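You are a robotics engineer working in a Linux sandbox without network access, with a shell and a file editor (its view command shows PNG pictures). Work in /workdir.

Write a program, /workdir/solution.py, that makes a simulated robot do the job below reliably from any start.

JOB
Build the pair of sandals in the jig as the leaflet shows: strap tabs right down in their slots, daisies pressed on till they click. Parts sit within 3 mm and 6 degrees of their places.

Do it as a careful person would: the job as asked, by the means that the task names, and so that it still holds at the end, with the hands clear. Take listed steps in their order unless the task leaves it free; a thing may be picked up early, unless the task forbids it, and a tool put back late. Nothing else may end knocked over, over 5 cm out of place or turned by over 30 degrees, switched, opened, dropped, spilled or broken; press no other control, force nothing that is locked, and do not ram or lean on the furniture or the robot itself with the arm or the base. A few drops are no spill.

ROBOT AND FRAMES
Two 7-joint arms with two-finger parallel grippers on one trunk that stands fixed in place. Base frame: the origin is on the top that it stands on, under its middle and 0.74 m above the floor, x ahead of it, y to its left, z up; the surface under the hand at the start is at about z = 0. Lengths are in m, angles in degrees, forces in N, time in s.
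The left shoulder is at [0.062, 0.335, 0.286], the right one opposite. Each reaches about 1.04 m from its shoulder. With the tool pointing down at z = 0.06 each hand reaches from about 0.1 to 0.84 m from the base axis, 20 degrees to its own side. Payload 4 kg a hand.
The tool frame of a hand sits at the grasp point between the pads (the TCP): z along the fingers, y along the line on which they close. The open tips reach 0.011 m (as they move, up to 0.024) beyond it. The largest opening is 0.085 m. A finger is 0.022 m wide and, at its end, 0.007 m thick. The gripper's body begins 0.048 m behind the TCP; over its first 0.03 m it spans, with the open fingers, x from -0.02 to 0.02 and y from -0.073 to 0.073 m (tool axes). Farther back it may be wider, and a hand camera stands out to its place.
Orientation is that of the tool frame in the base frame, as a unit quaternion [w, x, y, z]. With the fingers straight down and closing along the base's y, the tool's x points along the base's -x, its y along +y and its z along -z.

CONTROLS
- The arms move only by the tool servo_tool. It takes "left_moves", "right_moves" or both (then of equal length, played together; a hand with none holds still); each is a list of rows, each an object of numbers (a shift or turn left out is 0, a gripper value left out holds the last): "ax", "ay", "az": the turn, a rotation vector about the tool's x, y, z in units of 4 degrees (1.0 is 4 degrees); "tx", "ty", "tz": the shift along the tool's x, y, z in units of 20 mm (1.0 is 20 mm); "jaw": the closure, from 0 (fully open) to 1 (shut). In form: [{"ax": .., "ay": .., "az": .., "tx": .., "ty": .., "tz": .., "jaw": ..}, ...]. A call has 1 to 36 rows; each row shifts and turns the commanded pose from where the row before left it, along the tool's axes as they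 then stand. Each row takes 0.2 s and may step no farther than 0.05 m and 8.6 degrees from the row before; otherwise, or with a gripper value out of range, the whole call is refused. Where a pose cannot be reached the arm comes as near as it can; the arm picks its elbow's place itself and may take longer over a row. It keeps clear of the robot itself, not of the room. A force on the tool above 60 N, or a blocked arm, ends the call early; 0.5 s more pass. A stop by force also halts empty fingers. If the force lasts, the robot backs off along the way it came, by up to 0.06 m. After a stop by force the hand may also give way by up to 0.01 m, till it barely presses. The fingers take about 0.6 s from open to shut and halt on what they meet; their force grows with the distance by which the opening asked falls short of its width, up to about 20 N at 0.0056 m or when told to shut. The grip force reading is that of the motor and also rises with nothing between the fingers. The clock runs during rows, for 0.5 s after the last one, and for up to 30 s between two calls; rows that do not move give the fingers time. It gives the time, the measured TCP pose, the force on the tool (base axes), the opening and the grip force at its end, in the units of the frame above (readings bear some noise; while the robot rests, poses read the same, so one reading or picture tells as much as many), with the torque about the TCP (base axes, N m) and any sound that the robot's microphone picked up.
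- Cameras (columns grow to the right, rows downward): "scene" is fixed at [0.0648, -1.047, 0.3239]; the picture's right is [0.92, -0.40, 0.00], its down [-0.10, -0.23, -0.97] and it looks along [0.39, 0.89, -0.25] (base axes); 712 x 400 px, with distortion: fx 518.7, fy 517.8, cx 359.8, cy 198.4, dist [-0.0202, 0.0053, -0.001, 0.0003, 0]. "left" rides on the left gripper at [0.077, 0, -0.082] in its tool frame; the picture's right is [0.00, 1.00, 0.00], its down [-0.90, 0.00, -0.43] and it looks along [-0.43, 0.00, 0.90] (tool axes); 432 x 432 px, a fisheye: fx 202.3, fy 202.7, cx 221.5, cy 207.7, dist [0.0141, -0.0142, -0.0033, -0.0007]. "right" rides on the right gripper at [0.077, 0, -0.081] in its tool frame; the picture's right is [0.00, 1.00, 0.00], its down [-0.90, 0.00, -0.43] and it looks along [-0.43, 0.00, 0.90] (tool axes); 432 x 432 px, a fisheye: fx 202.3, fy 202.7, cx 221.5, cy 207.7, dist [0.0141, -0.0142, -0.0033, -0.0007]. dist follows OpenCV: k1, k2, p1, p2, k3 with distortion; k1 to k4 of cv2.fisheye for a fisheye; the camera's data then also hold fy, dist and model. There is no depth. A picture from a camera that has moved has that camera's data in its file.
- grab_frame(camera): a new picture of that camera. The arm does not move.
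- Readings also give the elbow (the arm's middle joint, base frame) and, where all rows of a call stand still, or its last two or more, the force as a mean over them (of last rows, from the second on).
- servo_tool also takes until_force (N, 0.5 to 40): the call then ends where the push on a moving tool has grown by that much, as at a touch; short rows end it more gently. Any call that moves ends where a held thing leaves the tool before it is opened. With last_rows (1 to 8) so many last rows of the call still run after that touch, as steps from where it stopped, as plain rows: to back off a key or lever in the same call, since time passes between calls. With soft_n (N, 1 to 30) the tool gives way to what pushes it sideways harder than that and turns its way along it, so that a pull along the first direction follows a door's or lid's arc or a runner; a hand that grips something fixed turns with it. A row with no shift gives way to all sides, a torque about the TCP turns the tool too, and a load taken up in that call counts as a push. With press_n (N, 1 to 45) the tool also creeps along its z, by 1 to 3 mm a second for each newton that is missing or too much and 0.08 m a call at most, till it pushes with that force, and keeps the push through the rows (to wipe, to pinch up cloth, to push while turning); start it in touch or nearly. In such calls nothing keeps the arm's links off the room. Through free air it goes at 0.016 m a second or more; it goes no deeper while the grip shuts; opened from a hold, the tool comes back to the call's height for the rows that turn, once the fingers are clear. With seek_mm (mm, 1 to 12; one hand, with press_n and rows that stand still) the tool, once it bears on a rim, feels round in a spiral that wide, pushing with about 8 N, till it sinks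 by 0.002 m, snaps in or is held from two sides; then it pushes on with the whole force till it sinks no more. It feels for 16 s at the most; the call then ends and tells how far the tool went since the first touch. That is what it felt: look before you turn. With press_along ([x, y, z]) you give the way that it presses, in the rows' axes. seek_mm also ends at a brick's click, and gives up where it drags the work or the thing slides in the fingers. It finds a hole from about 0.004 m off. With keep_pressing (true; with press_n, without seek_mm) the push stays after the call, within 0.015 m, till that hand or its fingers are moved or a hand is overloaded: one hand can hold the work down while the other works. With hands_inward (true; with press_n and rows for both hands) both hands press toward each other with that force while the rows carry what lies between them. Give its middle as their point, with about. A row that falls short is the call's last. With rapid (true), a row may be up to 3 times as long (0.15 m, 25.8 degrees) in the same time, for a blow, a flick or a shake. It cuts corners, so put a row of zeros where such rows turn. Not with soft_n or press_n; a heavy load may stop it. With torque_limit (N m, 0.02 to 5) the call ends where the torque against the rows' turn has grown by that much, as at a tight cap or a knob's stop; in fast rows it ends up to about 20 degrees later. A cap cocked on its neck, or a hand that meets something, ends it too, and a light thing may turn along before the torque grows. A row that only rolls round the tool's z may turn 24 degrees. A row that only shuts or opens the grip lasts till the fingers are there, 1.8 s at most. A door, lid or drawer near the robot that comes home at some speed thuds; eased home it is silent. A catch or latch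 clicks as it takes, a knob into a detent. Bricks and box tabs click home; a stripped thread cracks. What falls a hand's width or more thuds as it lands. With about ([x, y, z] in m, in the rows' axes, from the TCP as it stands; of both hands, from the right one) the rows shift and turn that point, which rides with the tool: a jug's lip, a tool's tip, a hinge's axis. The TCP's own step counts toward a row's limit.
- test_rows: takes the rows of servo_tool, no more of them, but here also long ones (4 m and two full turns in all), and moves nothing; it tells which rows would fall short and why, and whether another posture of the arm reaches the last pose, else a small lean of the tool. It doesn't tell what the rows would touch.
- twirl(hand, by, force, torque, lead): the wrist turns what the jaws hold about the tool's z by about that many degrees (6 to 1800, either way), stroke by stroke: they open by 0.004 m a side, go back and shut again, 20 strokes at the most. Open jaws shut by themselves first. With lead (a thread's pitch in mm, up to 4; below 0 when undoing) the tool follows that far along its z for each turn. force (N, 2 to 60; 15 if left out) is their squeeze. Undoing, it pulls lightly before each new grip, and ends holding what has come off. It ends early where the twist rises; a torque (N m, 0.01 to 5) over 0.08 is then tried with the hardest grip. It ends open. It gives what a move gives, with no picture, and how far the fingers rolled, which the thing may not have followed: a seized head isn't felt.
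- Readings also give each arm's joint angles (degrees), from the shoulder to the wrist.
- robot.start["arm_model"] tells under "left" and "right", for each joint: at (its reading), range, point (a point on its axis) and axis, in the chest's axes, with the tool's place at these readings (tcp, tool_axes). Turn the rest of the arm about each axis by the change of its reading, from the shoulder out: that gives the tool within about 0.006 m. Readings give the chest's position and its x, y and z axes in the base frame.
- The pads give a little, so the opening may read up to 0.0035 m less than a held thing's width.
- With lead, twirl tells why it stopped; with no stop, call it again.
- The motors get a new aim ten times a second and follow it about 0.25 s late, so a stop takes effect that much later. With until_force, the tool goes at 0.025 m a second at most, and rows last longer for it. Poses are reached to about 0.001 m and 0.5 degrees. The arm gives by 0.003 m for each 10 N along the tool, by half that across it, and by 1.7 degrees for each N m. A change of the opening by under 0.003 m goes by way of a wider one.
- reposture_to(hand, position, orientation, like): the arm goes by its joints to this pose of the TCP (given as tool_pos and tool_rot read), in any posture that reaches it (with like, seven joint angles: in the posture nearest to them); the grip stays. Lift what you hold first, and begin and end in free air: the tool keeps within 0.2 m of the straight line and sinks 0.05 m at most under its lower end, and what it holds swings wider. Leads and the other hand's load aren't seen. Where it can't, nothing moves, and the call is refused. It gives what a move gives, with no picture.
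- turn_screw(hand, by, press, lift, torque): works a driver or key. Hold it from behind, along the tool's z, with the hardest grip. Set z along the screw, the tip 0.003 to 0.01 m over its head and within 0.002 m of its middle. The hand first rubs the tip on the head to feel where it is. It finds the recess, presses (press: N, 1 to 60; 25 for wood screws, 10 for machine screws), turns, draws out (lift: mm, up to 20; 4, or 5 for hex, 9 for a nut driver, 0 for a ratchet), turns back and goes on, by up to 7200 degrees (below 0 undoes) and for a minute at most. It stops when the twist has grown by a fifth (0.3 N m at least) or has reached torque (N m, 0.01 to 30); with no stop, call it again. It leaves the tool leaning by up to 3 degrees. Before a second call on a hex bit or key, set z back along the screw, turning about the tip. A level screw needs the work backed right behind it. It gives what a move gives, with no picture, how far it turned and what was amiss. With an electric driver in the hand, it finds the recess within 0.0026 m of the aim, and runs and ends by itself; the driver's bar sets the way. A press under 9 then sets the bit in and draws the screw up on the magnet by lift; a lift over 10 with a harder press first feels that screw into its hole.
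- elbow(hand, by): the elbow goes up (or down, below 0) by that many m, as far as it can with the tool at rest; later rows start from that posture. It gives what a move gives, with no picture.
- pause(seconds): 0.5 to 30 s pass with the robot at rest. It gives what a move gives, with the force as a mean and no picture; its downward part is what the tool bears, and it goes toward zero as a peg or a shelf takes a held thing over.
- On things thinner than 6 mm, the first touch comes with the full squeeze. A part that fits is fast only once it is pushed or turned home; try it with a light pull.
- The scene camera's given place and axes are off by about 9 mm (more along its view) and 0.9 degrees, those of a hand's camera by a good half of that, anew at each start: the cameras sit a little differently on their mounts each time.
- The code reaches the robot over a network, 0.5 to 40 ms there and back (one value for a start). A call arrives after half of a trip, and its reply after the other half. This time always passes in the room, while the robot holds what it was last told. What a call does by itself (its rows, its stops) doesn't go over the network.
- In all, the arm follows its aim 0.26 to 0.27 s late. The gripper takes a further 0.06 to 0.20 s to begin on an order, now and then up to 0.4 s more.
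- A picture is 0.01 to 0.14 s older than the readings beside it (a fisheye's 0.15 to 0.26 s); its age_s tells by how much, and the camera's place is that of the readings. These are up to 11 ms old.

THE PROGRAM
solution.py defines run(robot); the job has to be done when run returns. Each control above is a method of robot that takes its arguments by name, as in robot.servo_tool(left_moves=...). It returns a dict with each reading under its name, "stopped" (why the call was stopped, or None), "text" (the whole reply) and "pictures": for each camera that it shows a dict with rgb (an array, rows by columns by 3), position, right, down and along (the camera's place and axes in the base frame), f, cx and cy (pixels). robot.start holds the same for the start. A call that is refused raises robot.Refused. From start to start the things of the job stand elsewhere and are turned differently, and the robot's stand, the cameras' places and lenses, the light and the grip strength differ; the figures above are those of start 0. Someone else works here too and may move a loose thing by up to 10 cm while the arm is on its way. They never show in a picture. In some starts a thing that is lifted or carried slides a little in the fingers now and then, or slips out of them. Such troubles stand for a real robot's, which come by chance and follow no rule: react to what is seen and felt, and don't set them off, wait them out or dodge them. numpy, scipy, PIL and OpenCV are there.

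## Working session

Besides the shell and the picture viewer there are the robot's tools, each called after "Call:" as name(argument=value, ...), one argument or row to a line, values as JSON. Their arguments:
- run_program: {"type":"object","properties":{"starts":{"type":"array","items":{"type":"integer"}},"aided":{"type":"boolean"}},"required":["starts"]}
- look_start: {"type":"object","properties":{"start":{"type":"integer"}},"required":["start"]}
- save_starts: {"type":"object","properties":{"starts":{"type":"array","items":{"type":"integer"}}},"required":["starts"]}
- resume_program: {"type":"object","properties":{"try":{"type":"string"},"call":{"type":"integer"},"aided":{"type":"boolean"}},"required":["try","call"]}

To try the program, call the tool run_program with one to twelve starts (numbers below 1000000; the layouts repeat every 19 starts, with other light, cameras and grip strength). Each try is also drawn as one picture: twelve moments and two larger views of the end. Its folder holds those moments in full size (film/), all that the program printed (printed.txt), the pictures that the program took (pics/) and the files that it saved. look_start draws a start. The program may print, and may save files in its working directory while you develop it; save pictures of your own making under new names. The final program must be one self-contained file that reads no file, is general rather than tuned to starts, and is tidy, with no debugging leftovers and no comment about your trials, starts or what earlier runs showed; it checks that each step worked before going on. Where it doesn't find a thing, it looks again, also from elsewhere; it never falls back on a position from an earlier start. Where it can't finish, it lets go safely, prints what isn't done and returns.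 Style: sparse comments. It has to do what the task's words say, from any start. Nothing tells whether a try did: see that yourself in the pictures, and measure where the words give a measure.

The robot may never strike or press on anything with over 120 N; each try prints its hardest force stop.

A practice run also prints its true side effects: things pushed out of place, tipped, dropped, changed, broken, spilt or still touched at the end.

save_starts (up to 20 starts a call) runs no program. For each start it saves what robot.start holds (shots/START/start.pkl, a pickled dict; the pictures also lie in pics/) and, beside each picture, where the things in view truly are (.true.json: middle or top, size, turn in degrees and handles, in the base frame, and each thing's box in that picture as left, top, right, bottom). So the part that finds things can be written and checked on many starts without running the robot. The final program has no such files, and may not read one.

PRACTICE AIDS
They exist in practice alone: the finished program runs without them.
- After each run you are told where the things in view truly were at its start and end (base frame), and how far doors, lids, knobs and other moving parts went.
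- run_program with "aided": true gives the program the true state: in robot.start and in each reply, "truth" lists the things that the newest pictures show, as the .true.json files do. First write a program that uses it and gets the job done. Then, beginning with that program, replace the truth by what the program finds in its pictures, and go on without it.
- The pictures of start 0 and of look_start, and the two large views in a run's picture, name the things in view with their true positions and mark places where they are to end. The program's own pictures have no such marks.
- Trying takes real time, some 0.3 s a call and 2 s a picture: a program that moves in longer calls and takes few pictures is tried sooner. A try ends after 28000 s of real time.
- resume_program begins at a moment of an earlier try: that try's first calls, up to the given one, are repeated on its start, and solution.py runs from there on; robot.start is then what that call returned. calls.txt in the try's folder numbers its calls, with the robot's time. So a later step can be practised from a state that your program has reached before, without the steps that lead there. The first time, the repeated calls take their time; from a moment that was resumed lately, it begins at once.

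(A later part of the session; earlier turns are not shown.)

```bash
cd /workdir && cat src/30_find.py src/40_arm.py
```

```text
# ---------------------------------------------------------------- finding things

def steps_in(tones, faint=0.01):
    """Edge strength as a complex number whose angle is twice that of the edge's normal."""
    dx, dy = np.gradient(tones * np.float32((2, 2, 1)), axis=(0, 1))
    return ((dx + 1j * dy) ** 2).sum(2) / ((dx ** 2 + dy ** 2).sum(2) + faint)


class Plan:
    """The pictures laid over each other on a level plane."""

    CELL = 2.5 * MM
    CORNER = np.array([0.0, -0.9])
    CELLS = (360, 720)

    def __init__(self, shots, height, screens=()):
        self.height = height
        cells = np.moveaxis(np.indices(self.CELLS), 0, -1)
        points = at_height((self.CORNER + cells * self.CELL).reshape(-1, 2), height)
        self.points = points.reshape(*self.CELLS, 3)
        sparse = self.points[2::4, 2::4]
        self.views = []
        for shot in shots:
            seen = shot.shows(sparse.reshape(-1, 3), screens).reshape(sparse.shape[:2])
            detail = (shot.eye[2] - height) / np.linalg.norm(sparse - shot.eye, axis=2) ** 3
            weight = ndimage.binary_erosion(seen) * np.minimum(detail, 12) ** 3
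            tones = shot.tones(sample(shot.rgb, shot.project(self.points)))
            self.views.append((tones.astype(np.float16), weight))

    def layers(self):
        for tones, weight in self.views:
            yield tones.astype(np.float32), weight.repeat(4, 0).repeat(4, 1)

    def blend(self, measure):
        total, weights = 0, 1e-9
        for tones, weight in self.layers():
            total, weights = total + weight * measure(tones), weights + weight
        return total / weights

    def material(self, name):
        return self.blend(lambda tones: likeness(tones, name))

    def best(self, measure):
        return reduce(np.maximum, (measure(tones) * (weight > 1) for tones, weight in self.layers()))

    @cached_property
    def steps(self):
        return ndimage.gaussian_filter(self.blend(steps_in), 1)

    def stencils(self, outline, angle, margin):
        """The turned outline's inside, a band round it, and its edge as `steps_in` gives it."""
        points = outline @ turn("z", angle)[:2, :2].T / self.CELL
        half = (np.abs(points).max(0) + margin / self.CELL + 2).astype(int)
        inside = np.zeros(2 * half + 1, np.uint8)
        cv2.fillPoly(inside, [np.round((points + half)[:, ::-1] * 16).astype(np.int32)], 1, shift=4)
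        away = cv2.distanceTransform(1 - inside, cv2.DIST_L2, 5) * self.CELL
        dx, dy = np.gradient(ndimage.gaussian_filter(inside.astype(float), 1))
        return [stencil / np.abs(stencil).sum()
                for stencil in (inside, (away > 0) & (away <= margin), (dx + 1j * dy) ** 2)]

    def best_poses(self, score, angles, count):
        """The poses at the highest peaks of score(angle), which is a layer of the plan."""
        scores = np.fromiter(map(score, angles), (np.float32, self.CELLS), len(angles))
        poses = []
        for _ in range(count):
            a, i, j = np.unravel_index(scores.argmax(), scores.shape)
            if poses and scores[a, i, j] < 0.1:
                break
            x, y = self.CORNER + np.array([i, j]) * self.CELL
            poses.append(shift(x, y, self.height) @ turn("z", angles[a]))
            alike = np.abs(wrap(np.array(angles) - angles[a])) < 60
            scores[alike, max(i - 8, 0):i + 9, max(j - 8, 0):j + 9] = 0
        return poses

    def outlines(self, outline, layer, angles, count, margin=8 * MM):
        """Where the outline best encloses the layer."""
        def score(angle):
            inside, band, edge = self.stencils(outline, angle, margin)
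            filled = correlate(layer, inside)
            return filled * (filled - correlate(layer, band) + 3 * correlate(self.steps, edge))
        return self.best_poses(score, angles, count)


def correlate(layer, stencil):
    if np.iscomplexobj(layer):
        return correlate(layer.real, stencil.real) + correlate(layer.imag, stencil.imag)
    return cv2.filter2D(np.ascontiguousarray(layer, np.float32), -1, stencil.astype(np.float32),
                        borderType=cv2.BORDER_CONSTANT)


def share_seen(shot, thing, screens):
    return shot.shows(transform(thing.pose, thing.shape.skin[::12]), screens).mean()


def best_shots(shots, thing, screens=(), count=3):
    """The pictures that show the thing in most detail."""
    details = [share_seen(shot, thing, screens) ** 2 / np.linalg.norm(shot.eye - thing.middle)
               for shot in shots]
    return [shots[i] for i in np.argsort(details)[::-1][:count] if details[i] > 0.4 * max(details)]


def distinct(things):
    kept = []
    for thing in sorted(things, key=lambda thing: -thing.quality):
        if all(np.linalg.norm(thing.middle - other.middle) > 0.02 for other in kept):
            kept.append(thing)
    return kept


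def strap_colour_match(strap, shots):
    """From 0 to 1: the toe strap is deep red, the instep strap pink."""
    points = transform(strap.pose, strap.shape.skin)
    tones = np.vstack([np.zeros(3)] + [shot.tones(shot.colours(points)) for shot in shots])
    deeper = np.percentile(tones[:, 0] - 0.25 * tones[:, 2], 65) - 0.86
    match = np.clip(0.75 + deeper / (0.3 if strap.kind == "toe strap" else -0.3), 0, 1)
    return match * min(1, 2 * likeness(tones, "strap").mean()) ** 2


def confirmed(candidates, shots, screens, spread=LOOSE):
    """The candidates fitted to the pictures, the best first and none twice."""
    for thing in candidates:
        views = best_shots(shots, thing, screens)
        reaches = (12, 6, 3, 2) if thing.kind == "jig" else (6, 4, 3, 2) if thing.side else (4, 3, 2, 2)
        if views:
            fit = Fit(thing.shape, views, thing.pose, spread, reaches, screens)
            thing.pose = fit.pose
            seen = sum(share_seen(view, thing, screens) for view in views)
            thing.quality = fit.quality * min(1, seen / 0.8)
            if thing.kind in STRAPS:
                thing.quality *= strap_colour_match(thing, views)
    return distinct(candidates)


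def find_jig(shots):
    top = THICKNESS["board"] + THICKNESS["jig"]
    plan = Plan(shots, top * MM)
    blue, plate = plan.material("print"), plan.material("plate")

    def score(angle):
        stencils = [plan.stencils((foot_outline(side) + (0, side * FOOT_APART)) * MM, angle, 0.012)
                    for side in (1, -1)]
        return sum(correlate(blue, inside - band) + correlate(plate, band - inside)
                   for inside, band, _ in stencils)

    jig = Thing("jig", levelled(plan.best_poses(score, range(0, 360, 4), 1)[0], THICKNESS["board"] * MM))
    return confirmed([jig], best_shots(shots, jig, count=1), (), LYING)[0]


def find_furniture(shots):
    """The board, the leaflet, and the wall that rises behind the table."""
    plan, above = Plan(shots, 0), Plan(shots, THICKNESS["board"] * MM)
    table = plan.best(lambda tones: likeness(tones, "wood"))

    def cover(kind, plan, layer):
        pose = plan.outlines(shape_of(kind).prisms[0].outline, layer, np.arange(-20, 20.1, 0.5), 1)[0]
        return Thing(kind, levelled(pose, 0))

    board = cover("board", above, np.maximum(0.5 - table / 2, above.material("board")))
    board.pose = Fit(board.shape, shots, board.pose, LYING).pose
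    local = transform(inverse(board.pose), plan.points)
    strip = (local[..., 0] > board.shape.most[0]) & (np.abs(local[..., 1]) < board.shape.most[1])
    widths = np.bincount((local[strip][:, 0] / plan.CELL).astype(int), table[strip])
    near = np.argmax(widths[:-6] - widths[6:]) * plan.CELL
    edge = near + widths[round(near / plan.CELL):][:8].sum() / widths.max() * plan.CELL
    leaflet = cover("leaflet", plan, (1 - table) * strip * (local[..., 0] < edge))
    return board, leaflet, Thing("wall", board.pose @ shift(x=edge))


def layer_guesses(kind, side, shots, screens, height):
    plan = Plan(shots, height + THICKNESS[kind] * MM, screens)
    places = plan.outlines(foot_outline(side) * MM, plan.material(kind), range(0, 360, 6), 5)
    return [levelled(place, height) for place in places]


def daisy_guesses(kind, side, shots, screens, height):
    plan = Plan(shots, height + 7 * MM, screens)
    (heart, _, _), (_, ring, _), (_, around, edge) = (
        plan.stencils(circle(0, 0, radius * MM), 0, 5.2 * MM) for radius in (2.5, 4.5, 12.3))

    def flower(tones):
        blue = tones[..., 2] - tones[..., 1]
        white = correlate(blue, ring)
        uneven = np.sqrt(np.abs(correlate(blue ** 2, ring) - white ** 2))
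        contrast = np.minimum(white - correlate(blue, heart), 2 * (white - correlate(blue, around)))
        return (np.tanh(contrast.clip(0) / (uneven + 0.05)) * correlate(likeness(tones, "petal"), ring)
                * correlate(steps_in(tones, 0.003), edge))

    score = (plan.blend(flower) + plan.best(flower)) / 2
    places = plan.best_poses(lambda _: score, [0], 6)
    return [levelled(place, height) @ turn("z", yaw) @ face
            for place, yaw, face in product(places, (0, 15, 30), (np.eye(4), FACE_DOWN))]


def strap_poses(kind, shots, place):
    """Poses in which a strap near the place best covers the patches of its colour."""
    shape = shape_of(kind)
    whole = shape.skin[::len(shape.skin) // 120]
    tabs_hidden = np.maximum(whole, (-1, -1, TAB_LENGTH * MM))
    rests = [(tabs_hidden, "y", 0), (whole, "x", 90), (whole, "x", -90),
             *((whole, "y", tilt) for tilt in (0, 90, 180, 270))]
    points, turns = map(np.array, zip(*(
        (skin - shape.middle, (turn("z", yaw) @ turn(axis, tilt))[:3, :3])
        for skin, axis, tilt in rests for yaw in range(0, 180, 45))))
    middles = np.tile(place, (len(turns), 1))
    patches = []
    for shot in shots:
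        sight = place - shot.eye
        axes = np.linalg.svd(sight[None])[2][1:]
        own, glossy = (likeness(shot.tones(shot.rgb), name) > 0.4 for name in (kind, "strap"))
        rays = shot.rays(np.argwhere(ndimage.binary_closing(own, iterations=8) & glossy)[:, ::-1])
        patch = rays @ axes.T * (sight @ sight) / np.maximum(rays @ sight, 1e-6)[:, None]
        patch = patch[np.linalg.norm(patch, axis=1) < 0.06]
        if len(patch) > 20:
            patches.append((shot.eye, sight, axes, patch[::1 + len(patch) // 130]))
    if not patches:
        return []
    for _ in range(25):
        arms = points @ turns.transpose(0, 2, 1)
        normal, pull, cost = np.diag([0.1] * 3 + [4e-5] * 3), 0, 0
        for eye, sight, axes, patch in patches:
            offsets = arms + middles[:, None] - eye
            drawn = offsets @ axes.T * ((sight @ sight) / (offsets @ sight))[..., None]
            gaps = ((drawn ** 2).sum(2)[..., None] - 2 * drawn @ patch.T + (patch ** 2).sum(1))
            nearest = gaps.argmin(1)[..., None]
            miss = np.hstack([patch[gaps.argmin(2)] - drawn, patch - np.take_along_axis(drawn, nearest, 1)])
            levers = np.cross(np.hstack([arms, np.take_along_axis(arms, nearest, 1)])[:, :, None], axes)
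            slope = np.concatenate([np.broadcast_to(axes, levers.shape), levers], 3)
            size = np.linalg.norm(miss, axis=2)
            weight = np.clip(size / (2 * MM) - 0.7, 0.02, 1) / (1 + (size / 0.012) ** 2) / size.shape[1]
            normal = normal + np.einsum("hpai,hpaj->hij", slope * weight[..., None, None], slope)
            pull = pull + np.einsum("hpai,hpa->hi", slope, miss * weight[..., None])
            cost = cost + np.clip(size, 2 * MM, 10 * MM).mean(1)
        change = np.linalg.solve(normal, pull[..., None])[..., 0] * 1.3
        middles = middles + change[:, :3]
        turns = Rotation.from_rotvec(change[:, 3:]).as_matrix() @ turns
    best = {*np.argsort(cost)[:3], *(4 * np.arange(len(rests)) + cost.reshape(-1, 4).argmin(1))}
    return [make_pose(turns[i], middles[i]) @ shift(*-shape.middle) for i in best]


def strap_guesses(kind, side, shots, screens, height):
    plan = Plan(shots, height + 0.025, screens)
    amount = 4 * ndimage.gaussian_filter(plan.material(kind), 0.022 / plan.CELL)
    amount *= amount == ndimage.maximum_filter(amount, 9)
    guesses = []
    for place in plan.best_poses(lambda _: amount, [0], 3):
        views = best_shots(shots, Thing(kind, levelled(place, height)), screens)
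        guesses += strap_poses(kind, views, place[:3, 3])
    return guesses


def find_parts(kind, side, shots, screens, height=6 * MM):
    """All parts of a kind that rest at about that height, the surest first."""
    guess = layer_guesses if side else strap_guesses if kind in STRAPS else daisy_guesses
    masks = [screen for screen in screens if kind != "daisy" or not screen.side]
    return confirmed([Thing(kind, pose, side) for pose in guess(kind, side, shots, masks, height)], shots, screens)


def variants(part, shots):
    """Other poses that the part may have if it was not fitted well."""
    if part.kind in STRAPS:
        return strap_poses(part.kind, shots, part.middle)
    if part.kind == "daisy":
        poses = [shift(*part.middle) @ turn("z", yaw) @ turn("x", tilt) @ shift(*-part.shape.middle)
                 for tilt, yaw in [(0, 0), *product((30, 78), range(0, 360, 45))]]
        return [pose @ turn("z", yaw) @ face
                for pose, yaw, face in product([part.pose] + poses, (0, 22.5), (np.eye(4), FACE_DOWN))]
    hinges = [shift(0, y, THICKNESS[part.kind] * MM) for y in (-0.03, 0.03)]
    tilts = [turn("x", roll) for roll in (-45, -30, -15, 15, 30, 45)] + [turn("y", 8), turn("y", -8)]
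    return [part.pose @ hinge @ tilt @ inverse(hinge) for hinge, tilt in product(hinges, tilts)]


def polished(part, shots, screens):
    while part.quality < 0.8:
        poses = [part.pose] + variants(part, best_shots(shots, part, screens))
        best = confirmed([Thing(part.kind, pose, part.side) for pose in poses], shots, screens)[0]
        if best.quality < part.quality + 0.05:
            return max(part, best, key=lambda thing: thing.quality)
        part = best
    return part


# ---------------------------------------------------------------- the arms

UPPER_ARM, FOREARM, HAND = 0.4208, 0.3143, 0.3095
WIDEST = 0.085
STAND_OFF = 0.07
STIFFNESS = 2200
DOWN = turn("x", 180)


class Setback(Exception):
    """A step did not go as it was meant to."""


def pointing_down(x, y, z, yaw=0.0):
    return shift(x, y, z) @ turn("z", yaw) @ DOWN


def wrist_of(tool):
    return tool[..., :3, 3] - HAND * tool[..., :3, 2]


def straight(start, end, step=0.04):
    change = difference(end, start)
    distance, angle = apart(end, start)
    count = int(max(distance / step, angle / 7)) + 1
    return [nudged(start, change * (i + 1) / count) for i in range(count)]


class Arm:
    def __init__(self, robot, name):
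        self.robot, self.name, self.side = robot, name, SIDES[name]
        axes = robot.start["arm_model"][name]["point"]
        self.shoulder = np.add(robot.start["chest position"], (*axes[0][:2], axes[1][2]))
        self.held, self.grip, self.width, self.clicked = None, None, 0.0, False
        self.bias, self.dazzled = np.zeros(3), False
        self.mount = Mount(robot.start["pictures"][name], robot.start[f"{name}_tool_pos"])
        self.read(robot.start)
        self.shot = Shot(robot.start["pictures"][name], self.mount, self.opening)

    def read(self, reply):
        w, x, y, z = reply[f"{self.name}_tool_rot"]
        axes = Rotation.from_quat([x, y, z, w]).as_matrix()
        self.pose = make_pose(axes, reply[f"{self.name}_tool_pos"] - self.bias)
        self.opening = reply[f"{self.name}_gripper_width"]
        self.force = np.array(reply[f"{self.name}_wrist_force"])
        self.joints = np.array(reply[f"{self.name}_joint angles"])
        for sound in re.findall("snap|click|pop", reply.get("heard") or ""):
            self.clicked = sound != "pop"
        self.reply = reply

    def look(self):
        picture = self.robot.grab_frame(camera=self.name)["pictures"][self.name]
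        self.shot = Shot(picture, self.mount, self.opening)
        self.bias += (self.pose - self.shot.tool)[:3, 3]
        self.pose = self.shot.tool
        keep(self, picture)  #dbg
        return self.shot

    def bearing(self, point):
        way = point - self.shoulder
        return np.arctan2(way[..., 1], way[..., 0]) / DEG

    def skeleton(self, tool):
        """Shoulder, elbow (held upward), wrist and TCP."""
        wrist = wrist_of(tool)
        span = np.linalg.norm(wrist - self.shoulder, axis=-1, keepdims=True)
        out = (wrist - self.shoulder) / span
        along = (span ** 2 + UPPER_ARM ** 2 - FOREARM ** 2) / (2 * span)
        rise = np.sqrt(np.maximum(UPPER_ARM ** 2 - along ** 2, 0)) * unit(UP - out[..., 2:] * out)
        return [self.shoulder, self.shoulder + along * out + rise, wrist, tool[..., :3, 3]]

    def twist(self, tool):
        """How far the hand is turned from having its camera on the far side."""
        return wrap(heading(tool @ DOWN) - self.bearing(wrist_of(tool)))

    def strain(self, tool, slack=0):
        """How awkward each pose is for the arm; infinite where a joint comes near its stop."""
        shoulder, elbow, wrist, tcp = self.skeleton(tool)
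        tilt = 180 - lean(tool)
        span = np.linalg.norm(wrist - shoulder, axis=-1)
        forward = 90 - angle_between(elbow - shoulder, (wrist - shoulder) * (1, 1, 0))
        bend = angle_between(wrist - elbow, tool[..., :3, 2])
        twist = abs(self.twist(tool)) + 0.6 * tilt
        across = np.maximum(-self.side * wrist[..., 1], -self.side * tcp[..., 1])
        excess = [(0.264 - span) / 0.01, (span - 0.705) / 0.015, (10 - forward) / 3,
                  (bend - 106) / 6, (tilt - 70) / 5, (twist - 155) / 10,
                  (abs(self.bearing(wrist)) - 110) / 10, (across - 0.32) / 0.04]
        tight = np.max([(0.3 - span) / 0.04, (span - 0.65) / 0.04, (16 - forward) / 6,
                        (across - 0.05) / 0.15], 0).clip(0)
        cost = (twist / 140) ** 4 + tight ** 2 + np.maximum(bend - 90, 15 - bend).clip(0) / 20
        return cost + np.where(np.max(excess, 0) > slack, np.inf, 0)

    def effort(self, tool):
        """The strain of coming in to a grasp."""
        return np.maximum(self.strain(tool), self.strain(tool @ shift(z=-STAND_OFF), slack=0.5))

    def sweep(self, waypoints):
        """Poses a row apart through the waypoints, turning the way that the wrist can."""
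        states = []
        for pose in waypoints:
            yaw = self.bearing(wrist_of(pose)) + self.twist(pose)
            tilt = rotation_vector((turn("z", -yaw) @ pose @ DOWN)[:3, :3]) / DEG
            states.append(np.r_[pose[:3, 3], tilt, yaw])
        legs = np.diff(states, axis=0)
        rows = np.maximum(np.linalg.norm(legs[:, :3], axis=1) / 0.04, np.linalg.norm(legs[:, 3:], axis=1) / 7)
        poses = []
        for first, leg, count in zip(states, legs, np.ceil(rows - 0.01).astype(int)):
            for state in first + leg * np.linspace(0, 1, count + 1)[1:, None]:
                tilt = make_pose(rotation_matrix(state[3:6] * DEG), 0)
                poses.append(shift(*state[:3]) @ turn("z", state[6]) @ tilt @ DOWN)
        return poses

    def rows(self, poses):
        steps = (inverse(a) @ b for a, b in zip([self.pose] + poses, poses))
        values = (np.r_[step[:3, 3] / 0.02, rotation_vector(step[:3, :3]) / (4 * DEG)] for step in steps)
        return [dict(zip(("tx", "ty", "tz", "ax", "ay", "az"), row.tolist())) for row in values]

    def can_follow(self, poses):
        poses = poses[::-(1 + len(poses) // 37)][::-1] or [self.pose]
        reply = self.robot.test_rows(**{f"{self.name}_moves": self.rows(poses)})
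        tested(reply)  #dbg
        return f"{self.name} hand would fall short" not in reply

    def follow(self, poses, opening=None, still=2, **options):
        rows = self.rows(poses) + [{} for _ in range(still)]
        if opening is not None:
            rows[0]["jaw"] = float(np.clip(1 - opening / WIDEST, 0, 1))
        last = poses[-1] if poses else self.pose  #dbg
        for first in range(0, len(rows), 36):
            self.read(self.robot.servo_tool(**{f"{self.name}_moves": rows[first:first + 36]}, **options))
            trace(self, last, len(rows), options)  #dbg
            if self.reply["stopped"]:
                return False
        return True

    def move(self, goal, step=0.04, **options):
        return self.follow(straight(self.pose, goal, step), **options)

    def set_opening(self, opening):
        self.follow([], opening)

    def push(self, force, rows, **options):
        along = (-UP @ self.pose[:3, :3]).tolist()
        self.follow([], still=rows, press_n=force, press_along=along, **options)

    def ease(self):
        """Takes the load off the hand without lifting it."""
        for _ in range(3):
            if self.force[2] > 3:
                self.move(shift(z=(self.force[2] - 1.5) / STIFFNESS) @ self.pose, 5 * MM)

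    def unwind(self, x, y, z):
        """Goes by the joints to a posture with the elbow up and the wrist straight."""
        bearing = self.bearing(np.array([x, y, z]))
        tool = pointing_down(x, y, z, bearing)
        upper, fore = np.arccos(unit(np.diff(self.skeleton(tool), axis=0))[:2, 2]) / DEG
        like = np.array([-self.side * bearing, upper, 0, fore - upper, 0, 180 - fore, 0])
        orientation = np.roll(Rotation.from_matrix(tool[:3, :3]).as_quat(), 1)
        with suppress(self.robot.Refused):
            self.read(self.robot.reposture_to(hand=self.name, position=tool[:3, 3].tolist(),
                                              orientation=orientation.tolist(), like=like.tolist()))
        trace(self, tool, "UNWIND", {})  #dbg
        self.follow([])
```

```bash
cd /workdir && cat src/50_plan.py
```

```text
# ---------------------------------------------------------------- grasps and clear ways

# Only a firm grasp will do for pressing a part home.
Grasp = namedtuple("Grasp", "tool width opening cost firm")
# Where the foot's sides run nearly parallel: x, y, yaw, width and cost.
ACROSS_FOOT = [(-27, 4.1, 2, 57, 0), (-50, 2.9, 2, 58, 1.5), (42, 0, -11, 74.5, 4),
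               (-66, 2.6, 0, 57.5, 5), (58, -4.5, -14, 73.5, 6)]
# Yaw from a petal, width, cost and the steepest pitch.
ACROSS_DAISY = [(22.5, 27, 0, 60), (0, 28.4, 1.5, 30), (11, 28, 2, 15), (-11, 28, 2, 15)]
HAND_CORNERS = np.array([(0.1, 0, -0.08, 1), (-0.057, 0, -0.08, 1)])


class HemmedIn(Setback):
    """No grasp of a part is free."""


def make_grasps(tip, attitude, width, cost, firm=True):
    """Grasps with the finger tips' middle at `tip` (mm), the camera on either side."""
    tool = shift(*np.multiply(tip, MM)) @ attitude @ DOWN @ shift(z=-tip_reach(width * MM))
    return [Grasp(tool @ turn("z", flip), width * MM, min(WIDEST, (width + play) * MM), cost + extra, firm)
            for flip in (0, 180) for play, extra in ((18, 0), (8, 0.6))]


def flat_grasps(x, y, yaw, width, pitches, cost=0.0):
    grasps = []
    for pitch in pitches:
        rise = 11 * np.sin(pitch * DEG)
        tip = transform(turn("z", yaw), (-np.clip(rise, -6, 6), 0, 1.3 + abs(rise))) + (x, y, 0)
        grasps += make_grasps(tip, turn("z", yaw) @ turn("y", pitch), width, cost + abs(pitch) / 12)
    return grasps


def strap_grasps(kind):
    """Across the legs, coming from any side."""
    half = STRAPS[kind]["width"] / 2
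    width, height = 2 * shape_of(kind).most[1] / MM, STRAPS[kind]["widest"]
    grasps = []
    for pitch in range(-165, 181, 15):
        attitude = turn("y", pitch)
        tip, *corners = transform(attitude, [(0, 0, -10), (11, 0, -10), (-11, 0, -10)]) + (0, 0, height)
        if abs(pitch) <= 15:
            tip[2] += max(0, TAB_LENGTH + 1.5 - min(corner[2] for corner in corners))
        elif abs(pitch) < 165:
            way = -np.sign(pitch)
            tip[0] -= way * max(0, max(way * corner[0] for corner in corners) - half + 1.5)
        grasps += make_grasps(tip, attitude, width, 0.7 * bool(pitch))
        for skew in (12, -12):
            axis, wider = ("x", 1) if abs(abs(pitch) - 90) <= 30 else ("z", 3)
            grasps += make_grasps(tip, turn(axis, skew) @ attitude, width + wider, 3.5)
    return grasps


def band_grasps(kind):
    """Across the band's edges, at the crown or at a leg."""
    strap, grasps = STRAPS[kind], []
    leg, crown = shape_of(kind).most[1] / MM - 1, strap["arch"][-1][1]
    places = {0: (0, 0, crown), 90: (0, leg, strap["widest"]), -90: (0, -leg, strap["widest"])}
    for (outward, place), slant in product(places.items(), range(-60, 61, 15)):
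        attitude = turn("z", 90) @ turn("y", outward + slant)
        grasps += make_grasps(transform(attitude, (0, 0, -10)) + place, attitude, strap["width"], 4, False)
    return grasps


def pinch_grasps(kind):
    """With one finger inside the arch and one outside."""
    arch, grasps = np.array(STRAPS[kind]["arch"]), []
    for i, leg, edge, pitch in product(range(1, 5), (1, -1), (90, -90), (0, 25, -25, 45, -45)):
        (y, z), (dy, dz) = arch[i], arch[i + 1] - arch[i - 1]
        attitude = turn("x", leg * np.arctan2(-dy, dz) / DEG) @ turn("y", edge + pitch)
        grasps += make_grasps((0, leg * y, z), attitude, 4, 5, False)[::2]
    strap = Thing(kind, np.eye(4))
    return [grasp for grasp in grasps
            if all(strap.gap(body, 3 * MM) > 2.5 * MM for body in hand_things(grasp.tool, grasp.opening))]


def layer_grasps(side):
    """Across the foot; for one that lies aslant, also with one finger deeper than the other."""
    grasps = []
    for (x, y, yaw, width, cost), roll in product(ACROSS_FOOT, (0, 12, -12)):
        hinge = shift(x * MM, (y * side + np.sign(roll) * width / 2) * MM) @ turn("z", yaw * side)
        rolled = hinge @ turn("x", roll) @ inverse(hinge)
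        for grasp in flat_grasps(x, y * side, yaw * side, width, range(-30, 31, 10), cost + abs(roll) / 4):
            grasps.append(grasp._replace(tool=rolled @ grasp.tool, firm=abs(x) <= 50 and not roll))
    return grasps


def daisy_grasps():
    """From either face, with that face in the camera's view."""
    grasps = [grasp for petal, (yaw, width, cost, steepest) in product(range(0, 180, 45), ACROSS_DAISY)
              for grasp in flat_grasps(0, 0, petal + yaw, width, range(-steepest, steepest + 1, 15), cost)
              if angle_between((grasp.tool @ CAMERA)[:3, 3], UP) < 60]
    return grasps + [grasp._replace(tool=FACE_DOWN @ grasp.tool, firm=False) for grasp in grasps]


@lru_cache(maxsize=None)
def grasps_for(kind, side):
    if kind in STRAPS:
        return strap_grasps(kind) + band_grasps(kind) + pinch_grasps(kind)
    if kind == "daisy":
        return daisy_grasps()
    return layer_grasps(side)


class Scene:
    """What stands on the table, as last seen."""

    def __init__(self):
        self.fixtures = [Thing("trunk", np.eye(4))]
        self.board = self.leaflet = self.jig = None
        self.loose, self.built = [], {}

    def things(self, without=None):
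        things = [self.board, self.leaflet, self.jig, *self.loose, *self.built.values()]
        return [thing for thing in things if thing is not None and thing is not without]

    def screens(self, without=None):
        """The things tall enough to hide others."""
        return [thing for thing in self.things(without) if thing.kind in ("leaflet", "daisy", *STRAPS)]

    def room(self, body, within, without=None):
        within = min(within, (body.shape.skin @ body.pose[2, :3]).min() + body.pose[2, 3])
        for thing in self.fixtures + self.things(without):
            within = thing.gap(body, within)
        return within

    def landing(self, part):
        """Where the part would come down if it fell straight."""
        pose = part.pose
        while self.room(Body(part.shape, pose), 4 * MM, part) > 3 * MM:
            pose = shift(z=-3 * MM) @ pose
        return pose

    def hand_room(self, tool, opening, within, without=None):
        for body, margin in zip(hand_things(tool, opening), (0, 2.5 * MM, 7 * MM)):
            within = self.room(body, within + margin, without) - margin
            if within < -3 * MM:
                break
        return within

    def tool_for(self, part, pose, grasp):
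        """Where the tool holds the part at that pose, kept off what it rests on; None if blocked."""
        tool = pose @ grasp.tool
        lacking = MM - self.room(hand_things(tool, grasp.width)[0], MM, part)
        tool = shift(z=lacking) @ tool
        stages = [(0, grasp.width)] + [(back, grasp.opening) for back in (0, 0.015, 0.04, STAND_OFF)]
        rooms = (self.hand_room(tool @ shift(z=-back), opening, MM, part) for back, opening in stages)
        return tool if lacking < 3 * MM and all(room > 0.4 * MM for room in rooms) else None

    def tightness(self, part, pose, grasp):
        tool = self.tool_for(part, pose, grasp)
        if tool is None:
            return np.inf
        bodies = zip(hand_things(shift(z=3 * MM) @ tool, grasp.opening), (4 * MM, 0.018, 0.025))
        return sum(2 - 2 * self.room(body, ample, part) / ample for body, ample in bodies)

    def free_spots(self, part):
        """Places on the board that lie apart from each other, with the room the part would have."""
        points = np.vstack([transform(thing.pose, thing.shape.skin) for thing in self.things(part)[1:]]
                           + [transform(self.board.pose, prism.skin(0.01)) for prism in self.board.shape.prisms[1:]])
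        grid = product(np.arange(-0.08, 0.13, 0.02), np.arange(-0.4, 0.41, 0.02))
        spots = [spot for spot in grid if min(self.board.shape.most[:2] - np.abs(spot)) > 0.06]
        spots = transform(self.board.pose, at_height(spots, THICKNESS["board"] * MM))
        rooms = np.minimum(cKDTree(points[:, :2]).query(spots[:, :2])[0] - part.shape.radius, 0.04)
        kept = []
        for i in np.argsort(-rooms - 0.1 * spots[:, 0]):
            if rooms[i] > -0.045 * abs(part.side) and all(np.linalg.norm(spots[i] - spots[j]) > 0.07 for j in kept):
                kept.append(i)
        return [(spots[i], rooms[i]) for i in kept[:8]]

    def resting_poses(self, part):
        """Poses in which the part may be put down for a while, with what each costs."""
        overturned = lean(part.pose) > 100
        attitudes = [np.eye(4), turn("y", 180)] if overturned else [np.eye(4)]
        if part.kind in STRAPS:
            attitudes += [turn("y", 90), turn("y", -90)]
        if part.kind == "daisy" and overturned:
            attitudes += [turn("y", 90) @ turn("z", 22.5 + yaw) for yaw in range(0, 360, 45)]
        for attitude, (spot, room) in product(attitudes, self.free_spots(part)):
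            pose = attitude @ shift(*-part.shape.middle)
            pose = shift(z=-transform(pose, part.shape.skin)[:, 2].min()) @ pose
            for yaw in range(0, 360, 20):
                yield 8 - room / 0.02 + lean(pose) / 90, shift(*spot) @ turn("z", yaw) @ pose

    def is_vacant(self, part, pose):
        body = Body(part.shape, pose)
        return (self.board.gap(Body(part.shape, shift(z=5 * MM) @ pose), 5 * MM) > 4 * MM
                and all(thing.gap(body, 0.012) > 0.01 for thing in self.things(part)[1:]))


def cheapest_steps(costs, dues):
    """The (pose, hold) pairs that lead from pose 0 to a pose without a due, at the least cost."""
    lying = np.where(dues == 0, 0, np.inf)
    for _ in range(6):
        held = (costs + lying[:, None]).min(0)
        lying = np.minimum(lying, (costs + held).min(1) + dues)
    steps, pose = [], 0
    while dues[pose] and np.isfinite(costs[pose] + held).any():
        hold = np.argmin(costs[pose] + held)
        steps += [(pose, hold), (np.argmin(costs[:, hold] + lying), hold)]
        pose = steps[-1][0]
    return steps


def plan_move(scene, arms, part, goals, failed):
    """The arm and grasp to take the part with, and the goal or stop on the way to carry it to."""
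    dues, poses = zip((np.inf, part.pose), *((0, goal) for goal in goals), *scene.resting_poses(part))
    holds, stack = list(product(arms, grasps_for(part.kind, part.side))), np.array(poses)
    costs = np.full((len(poses), len(holds)), np.inf, np.float32)
    for i, (arm, grasp) in enumerate(holds):
        tools = stack @ grasp.tool
        usable = (lean(tools) > 110) & ((tools[:, 2] @ HAND_CORNERS.T).min(1) > 0)
        usable[1:1 + len(goals)] &= grasp.firm and not arm.dazzled
        repeats = sum(0.5 + 2 * np.exp(-(apart(grasp.tool, other.tool)[1] / 18) ** 2)
                      for hand, other in failed if hand is arm)
        costs[usable, i] = arm.effort(tools[usable]) + (grasp.cost + repeats + arms.index(arm)) / 2
    checked = set()
    while steps := cheapest_steps(costs, np.array(dues)):
        if checked.issuperset(steps):
            log("plan", *["%s%.0f/%.0f(%.1f)" % (holds[h][0].name[0], lean(poses[p]), 180 - lean(poses[p] @ holds[h][1].tool), costs[p, h]) for p, h in steps], len(checked))  #dbg
            pose, hold = steps[1]
            return *holds[hold], poses[pose]
        for pose, hold in set(steps) - checked:
            costs[pose, hold] += scene.tightness(part, poses[pose], holds[hold][1])
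            if pose > len(goals) and not scene.is_vacant(part, poses[pose]):
                costs[pose] = np.inf
        checked.update(steps)
    raise HemmedIn(f"the hands cannot get at the {part.kind}")


def open_ways(scene, arms, part):
    """Level shifts of the part that nothing blocks, with the share of grasps that each leaves free."""
    def room(way):
        return scene.room(Body(part.shape, shift(*way + 3 * MM * UP) @ part.pose), MM, part)

    grasps = grasps_for(part.kind, part.side)[::2]
    ways = at_height(np.vstack([circle(0, 0, 0.04, 12), circle(0, 0, 0.08, 12)]), 0)
    for way in ways @ scene.jig.pose[:3, :3].T:
        if (part.middle[0] + way[0] > min(0.2, part.middle[0])
                and all(room(way * share) > room(0 * way) - MM for share in (0.15, 0.3, 0.5, 0.75, 1))):
            tools = shift(*way + 2 * MM * UP) @ part.pose @ np.array([grasp.tool for grasp in grasps])
            reached = np.isfinite([arm.effort(tools) for arm in arms]).any(0) & (lean(tools) > 110)
            free = [scene.hand_room(tools[i], grasps[i].opening, MM, part) > 0 for i in np.flatnonzero(reached)]
            if any(free):
                yield way, np.mean(free)


def plan_push(scene, arms, part):
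    """The arm to push a hemmed-in part into the open with, where its shut fingers start, and the way."""
    points, options = transform(part.pose, part.shape.skin), []
    pitches = np.repeat((0, 20, -20, 40, -40), 12)
    attitudes = np.array([pointing_down(0, 0, 0, 30 * i) @ turn("y", pitch)
                          @ shift(11 * MM * np.sign(pitch), 0, -tip_reach(0)) for i, pitch in enumerate(pitches)])
    for (way, access), slant, arm in product(open_ways(scene, arms, part), range(-45, 46, 15), arms):
        back = transform(turn("z", slant), -unit(way))
        rear = points[points @ back > (points @ back).max() - MM]
        x, y, _ = rear.mean(0) + 0.014 * back - 0.005 * unit(way)
        tools = shift(x, y, rear[:, 2].min() + 2.5 * MM) @ attitudes
        costs = (np.maximum(arm.strain(tools), arm.strain(shift(*way) @ tools)) + arms.index(arm)
                 + (abs(pitches) + abs(slant)) / 15 + abs(tools[:, :3, 1] @ back)
                 + np.linalg.norm(way) / 0.03 - 2 * np.log(access))
        options += [(cost, arm, tool, way) for cost, tool in zip(costs, tools) if np.isfinite(cost)]
    for _, arm, tool, way in sorted(options, key=itemgetter(0)):
        stages = ((0 * way, None), (0.025 * UP, None), (way / 2, part), (way, part), (way + 0.04 * UP, part))
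        if all(scene.hand_room(shift(*step) @ tool, 0, 2 * MM, without) > MM for step, without in stages):
            return arm, tool, way
    raise Setback(f"the {part.kind} cannot be pushed free")
```

```bash
cd /workdir && cat src/60_work.py
```

```text
# ---------------------------------------------------------------- handling

SURE = 0.5
# A hand at this height clears a lost part, even one that has landed on a sandal.
ABOVE_ALL = 0.14


def placed(pose, **coordinates):
    pose = pose.copy()
    for axis, value in coordinates.items():
        pose["xyz".index(axis), 3] = value
    return pose


class Worker(Arm):
    """An arm that keeps clear of the scene while it looks at, takes and puts down things."""

    def __init__(self, robot, name, scene):
        super().__init__(robot, name)
        self.scene, self.partner = scene, None
        place = np.array([0.43, 0.52 * self.side, 0.2])
        self.rest = pointing_down(*place, self.bearing(place))

    def room(self, tool, opening, within):
        within = self.scene.hand_room(tool, opening, within, self.held)
        if self.held:
            within = self.scene.room(Body(self.held.shape, tool @ inverse(self.grip)), within, self.held)
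        own, other = (np.linspace(joints[:-1], joints[1:], 8).reshape(-1, 3)
                      for joints in (self.skeleton(tool), self.partner.skeleton(self.partner.pose)))
        return min(within, cdist(own, other).min() - 0.16)

    def routes(self, goal):
        yield [self.pose, goal]
        for rise in (0, 0.025, 0.05, 0.09, 0.15, 0.24):
            top = max(self.pose[2, 3], goal[2, 3]) + rise
            a, b = placed(self.pose, z=top), placed(goal, z=top)
            plain = [pointing_down(*pose[:3, 3], self.bearing(pose[:3, 3])) for pose in (a, b)]
            for vias in ([], [placed(a, x=0.38), placed(b, x=0.38)], plain[:1], plain[1:],
                         [make_pose(b[:3, :3], a[:3, 3])], [make_pose(a[:3, :3], b[:3, 3])],
                         [placed(pose, x=0.38) for pose in plain]):
                yield [self.pose, a, *vias, b, goal]

    def detours(self, goal):
        random = np.random.default_rng(0)
        for _ in range(200):
            first, second = random.uniform((-1, -1, 0), 1, (2, 3)) * random.uniform(0.03, 0.25, (2, 1))
            yield [self.pose, shift(*first) @ self.pose, shift(*second) @ goal, goal]

    def clear_ways(self, goal, opening, routes, margin):
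        ends = [(end, self.room(end, opening, margin + 2 * MM) - 1.5 * MM) for end in (self.pose, goal)]

        def needed(room, distance):
            return min(margin, max(room + 0.1 * distance, min(room + 0.5 * distance, 0)))

        def passable(tool):
            least = min(needed(room, apart(tool, end)[0]) for end, room in ends)
            return self.room(tool, opening, margin + MM) > least

        for way in sorted(map(self.sweep, routes(goal)), key=len):
            halves = (nudged(a, difference(b, a) / 2) for a, b in zip([self.pose] + way, way))
            if (np.isfinite(self.strain(np.array(way + [goal]), slack=1)).all()
                    and all(map(passable, chain(way[::-3], way[-2::-3], way[-3::-3], halves)))):
                yield way

    def way_to(self, goal, opening):
        trials = [(self.routes, 0.012), (self.routes, 0.005), (self.detours, 0.005)]
        ways = (islice(self.clear_ways(goal, opening, *trial), 3) for trial in trials)
        return next(filter(self.can_follow, chain(*ways)), None)

    def travel(self, goal, opening=None):
        widest = max(self.opening, opening or 0)
        if abs(self.joints[2]) > 55 or abs(self.joints[4]) > 100 and lean(goal @ DOWN) < 28:
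            self.straighten()
        way = self.way_to(goal, widest)
        if way is None:
            self.straighten()
            way = self.way_to(goal, widest)
        if way is None:
            raise Setback(f"the {self.name} hand has no clear way")
        arrived = self.follow(way, opening)
        self.check_hold()
        distance, angle = apart(self.pose, goal)
        if not arrived or distance > 0.015 or angle > 5:
            raise Setback(f"the {self.name} hand did not get where it was sent")

    def straighten(self):
        """Rises into free air and undoes what the joints have wound up."""
        self.move(placed(self.pose, z=max(self.pose[2, 3], 0.22)), until_force=10)
        self.move(placed(self.pose, x=min(self.pose[0, 3], 0.42)))
        y = np.clip(self.pose[1, 3], self.shoulder[1] - 0.3, self.shoulder[1] + 0.3)
        self.unwind(0.42, y, 0.22)
        self.check_hold()

    def park(self):
        if apart(self.pose, self.rest)[0] > 0.02:
            self.travel(self.rest)

    def view(self, thing, earlier=(), distance=0.2):
        """A picture of the thing, from another direction than the earlier ones."""
        target, options = thing.middle, []
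        for twist, pitch, aside, farther in product(
                range(-120, 121, 30), (50, 25, 0, -15), (0, -0.4, 0.4), (0, 0.04, 0.1, 0.16)):
            attitude = (turn("z", self.bearing(target) + twist) @ DOWN @ turn("y", pitch))[:3, :3]
            ahead = unit(np.array([aside, 0, 1])) * (distance + farther)
            tool = make_pose(attitude, target - attitude @ transform(CAMERA, ahead))
            eye = (tool @ CAMERA)[:3, 3]
            way, angle = apart(tool, self.pose)
            sameness = sum(max(0, 42 - angle_between(eye - target, shot.eye - target)) for shot in earlier)
            cost = max(way / 0.4, angle / 70) + self.strain(tool) + farther / 0.03
            options.append((cost + sameness / 5 + abs(angle_between(eye - target, UP) - 26) / 12, tool, eye))
        options = sorted((option for option in options if np.isfinite(option[0])), key=itemgetter(0))
        points = transform(shift(z=5 * MM) @ thing.pose, thing.shape.skin[::10])
        lowest = 0.1 if all(part.quality for part in self.scene.loose) else ABOVE_ALL

        def hidden(eye):
            return np.any([other.blocks(eye, points) for other in self.scene.things(thing)], 0).mean()

        always = hidden(target + distance * UP)
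        usable = (tool for share, (_, tool, eye) in product((0.25, 0.6), options)
                  if tool[2, 3] > lowest and hidden(eye) < always + share
                  and self.room(tool, WIDEST, 0.02) > 0.018)
        for tool in islice(usable, 0, 9, 4):
            with suppress(Setback):
                self.travel(tool, WIDEST)
                return self.look()
        raise Setback(f"the {self.name} hand has no view of the {thing.kind}")

    def views(self, thing, count, distance):
        shots = []
        for _ in range(count):
            shots.append(self.view(thing, shots, distance))
        return shots

    def close_ups(self, part):
        return self.views(part, 2, 0.21 if part.side else 0.17)

    def clasp(self, part, grasp):
        self.partner.park()
        self.set_opening(grasp.opening)
        self.travel(part.pose @ grasp.tool @ shift(z=-STAND_OFF))
        tool = self.scene.tool_for(part, part.pose, grasp)
        if not self.dazzled:
            others = self.scene.things(part)
            fit = Fit(part.shape, [self.look()], part.pose, leeway(3, 0.3, 0.7, 3), others=others)
            note("hover", part, fit)  #dbg
            if fit.quality < 0.65 * part.quality or apart(fit.pose, part.pose)[0] > 5 * MM:
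                raise Setback(f"the {part.kind} is no longer where it was")
            part.pose, tool = fit.pose, fit.pose @ inverse(part.pose) @ tool
        if not all(self.move(tool @ shift(z=-back), until_force=5) for back in (0.01, 0)):
            raise Setback(f"the fingers cannot get round the {part.kind}")
        x, _, z = (inverse(part.pose @ grasp.tool) @ self.pose)[:3, 3]
        self.set_opening(0)
        log("width", self.opening, grasp.width, "off %.1f %.1f" % (x * 1e3, z * 1e3))  #dbg
        if not -5 * MM < self.opening - grasp.width < 4 * MM:
            self.set_opening(grasp.opening)
            raise Setback(f"the fingers did not close on the {part.kind}")
        self.held, self.grip, self.width = part, grasp.tool @ shift(x, 0, z), grasp.width

    def take(self, part, grasp):
        self.clasp(part, grasp)
        self.move(shift(z=0.025) @ self.pose, 0.01)
        self.see_grip()

    def shove(self, part, tool, way):
        self.partner.park()
        self.set_opening(0)
        self.travel(shift(z=0.025) @ tool)
        self.move(tool, 5 * MM, until_force=4)
        self.ease()
        self.move(shift(*way) @ self.pose, 5 * MM, until_force=6)
        part.pose = shift(*(self.pose - tool)[:2, 3]) @ part.pose
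        self.move(shift(*-5 * MM * unit(way)) @ self.pose)
        self.move(shift(z=0.04) @ self.pose, 0.01)

    def topple(self, daisy):
        """Pushes a daisy that stands on its edge over onto its back."""
        front = unit(daisy.pose[:3, 2] * (1, 1, 0))
        start = daisy.middle + 0.022 * front + (6 * MM + tip_reach(0)) * UP
        yaws = np.arctan2(front[1], front[0]) / DEG + np.arange(0, 360, 90)
        tool = min((pointing_down(*start, yaw) for yaw in yaws),
                   key=lambda tool: self.strain(tool) - self.room(tool, 0, 5 * MM) / MM)
        self.shove(daisy, tool, -0.027 * front)

    def check_hold(self):
        part = self.held
        if part:
            part.pose = self.pose @ inverse(self.grip)
            lost = self.opening < self.width - 8 * MM and (self.opening < 0.018 or self.force[2] > 4)
            if lost or "left the tool" in self.reply["text"]:
                self.held = None
                part.pose, part.quality = self.scene.landing(part), 0
                self.set_opening(self.width + 8 * MM)
                raise Setback(f"the {part.kind} slipped out of the fingers")

    def see_grip(self, needed=True):
        """Measures how the held part sits between the fingers."""
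        self.check_hold()
        if self.dazzled:
            return
        part, shot = self.held, self.look()
        pads = shot.tool @ shift(z=0.014)
        depth, pitch = (0.05, 0.2) if part.kind == "daisy" else (1.5, 6)
        spread = np.array([3 * MM, 0.4 * MM, depth * MM, 1.5 * DEG, pitch * DEG, 1.5 * DEG])

        def fit_after(slide):
            guess = pads @ slide @ inverse(self.grip @ shift(z=0.014))
            return Fit(part.shape, [shot], guess, spread, (8, 5, 3, 2), frame=pads)

        fit = fit_after(np.eye(4))
        squared = make_pose(rotation_matrix(np.cross(self.grip[1, :3], (0, self.grip[1, 1], 0))), 0)
        slides = [squared, shift(x=0.01), shift(x=-0.01), shift(z=0.008), turn("y", 12), turn("y", -12)]
        for slide in slides if fit.quality < (0.45 if part.kind == "daisy" else 0.7) else ():
            other = fit_after(slide)
            fit = other if other.quality > fit.quality + 0.1 else fit
        log("grip", np.round(difference(inverse(shot.tool) @ fit.pose, inverse(self.grip)) * [1e3, 1e3, 1e3, 57, 57, 57], 1), "q %.2f" % fit.quality); draw(shot, part.shape, fit.pose)  #dbg
        if fit.quality > 0.35:
            part.pose, self.grip = fit.pose, inverse(fit.pose) @ shot.tool
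        elif needed:
            raise Setback(f"the {part.kind} sits oddly in the fingers")

    def vantages(self, base, above):
        """Tool poses that hold the part near that pose but aside, so that the camera sees the base."""
        points = transform(base.pose, np.vstack([edges.rows[::3, 0] for edges in base.shape.edges]))
        asides = product((0, -0.03, -0.06), (0, 0.04, -0.04))
        if self.held.side:
            asides = product((0, -0.03, 0.03), (0.085, -0.085, 0.12, -0.12))
        options, screens = [], [thing for thing in self.scene.screens(base) if thing is not self.held]
        for aside, rise in product(asides, (0, 0.02, 0.04, 0.07)):
            facing = turn("z", heading(above @ self.grip @ DOWN))
            pose = shift(*transform(facing, (*aside, rise))) @ above
            tool = pose @ self.grip
            if self.room(tool, self.opening, 0.01) > 8 * MM:
                seen = self.shot.taken_from(tool).shows(points, [Body(self.held.shape, pose), *screens])
                way = np.linalg.norm(aside) + rise
                options.append((way / 0.01 + self.strain(tool, slack=0.5) - 14 * seen.mean(), tool))
        return [tool for _, tool in sorted(options, key=itemgetter(0))] or [above @ self.grip]

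    def press_home(self, goal, depth):
        """Lowers the held part into its seat; if it does not go in, lifts it off again."""
        def height():
            self.check_hold()
            log("   at", np.round(difference(self.held.pose, goal) * [1e3, 1e3, 1e3, 57, 57, 57], 1), self.force)  #dbg
            return self.held.pose[2, 3] - goal[2, 3]

        # The arm strays less when it creeps under a light push than when it follows rows.
        self.travel(shift(z=depth + 0.012) @ goal @ self.grip)
        self.push(3, 5)
        self.see_grip()
        self.move(shift(z=depth + 3 * MM) @ goal @ self.grip, 2 * MM, still=0)
        self.clicked = False
        self.push(5, round(depth / (2 * MM)) + 5)
        if self.held.kind == "daisy":
            height()  #dbg
            if not self.clicked:
                self.push(16, 3, seek_mm=3)
            home = self.clicked
        else:
            if height() < depth - MM:
                self.push(13, 6)
            home = height() < 2.2 * MM
        if not home:
            self.ease()
            self.move(shift(z=depth + 0.01 - height()) @ self.pose, 3 * MM)
        return home

    def release(self):
        self.ease()
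        self.held.pose, self.held = self.pose @ inverse(self.grip), None
        self.set_opening(self.opening + 0.01)
        self.move(self.pose @ shift(z=-STAND_OFF), 0.02)

    def find_rest(self):
        """Somewhere to put the held part down."""
        scene, part = self.scene, self.held
        grasp = Grasp(self.grip, self.opening, self.opening + 0.01, 0, False)
        moves = [(cost + self.effort(pose @ self.grip) + apart(pose @ self.grip, self.pose)[1] / 200, pose)
                 for cost, pose in scene.resting_poses(part)]
        for cost, pose in sorted(moves, key=itemgetter(0)):
            if np.isfinite(cost) and scene.is_vacant(part, pose) and scene.tool_for(part, pose, grasp) is not None:
                return pose
        raise Setback(f"there is nowhere to put the {part.kind} down")

    def put_down(self, pose):
        self.travel(shift(z=0.025) @ pose @ self.grip)
        self.see_grip(needed=False)
        if self.move(shift(z=6 * MM) @ pose @ self.grip, 0.01, until_force=4):
            self.move(shift(z=-3 * MM) @ pose @ self.grip, 2 * MM, until_force=2.5)
        self.release()

    def recover(self):
        """Sets down what the hand holds and draws it back."""
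        if self.held:
            with suppress(Setback):
                self.ease()
                self.move(shift(z=0.04) @ self.pose, 0.01)
                self.check_hold()
                self.put_down(self.find_rest())
        if self.held:
            self.move(placed(self.pose, z=0), 0.01, until_force=2.5)
            self.release()
        elif self.pose[2, 3] < 0.15:
            self.move(self.pose @ shift(z=-STAND_OFF), 0.02)
```

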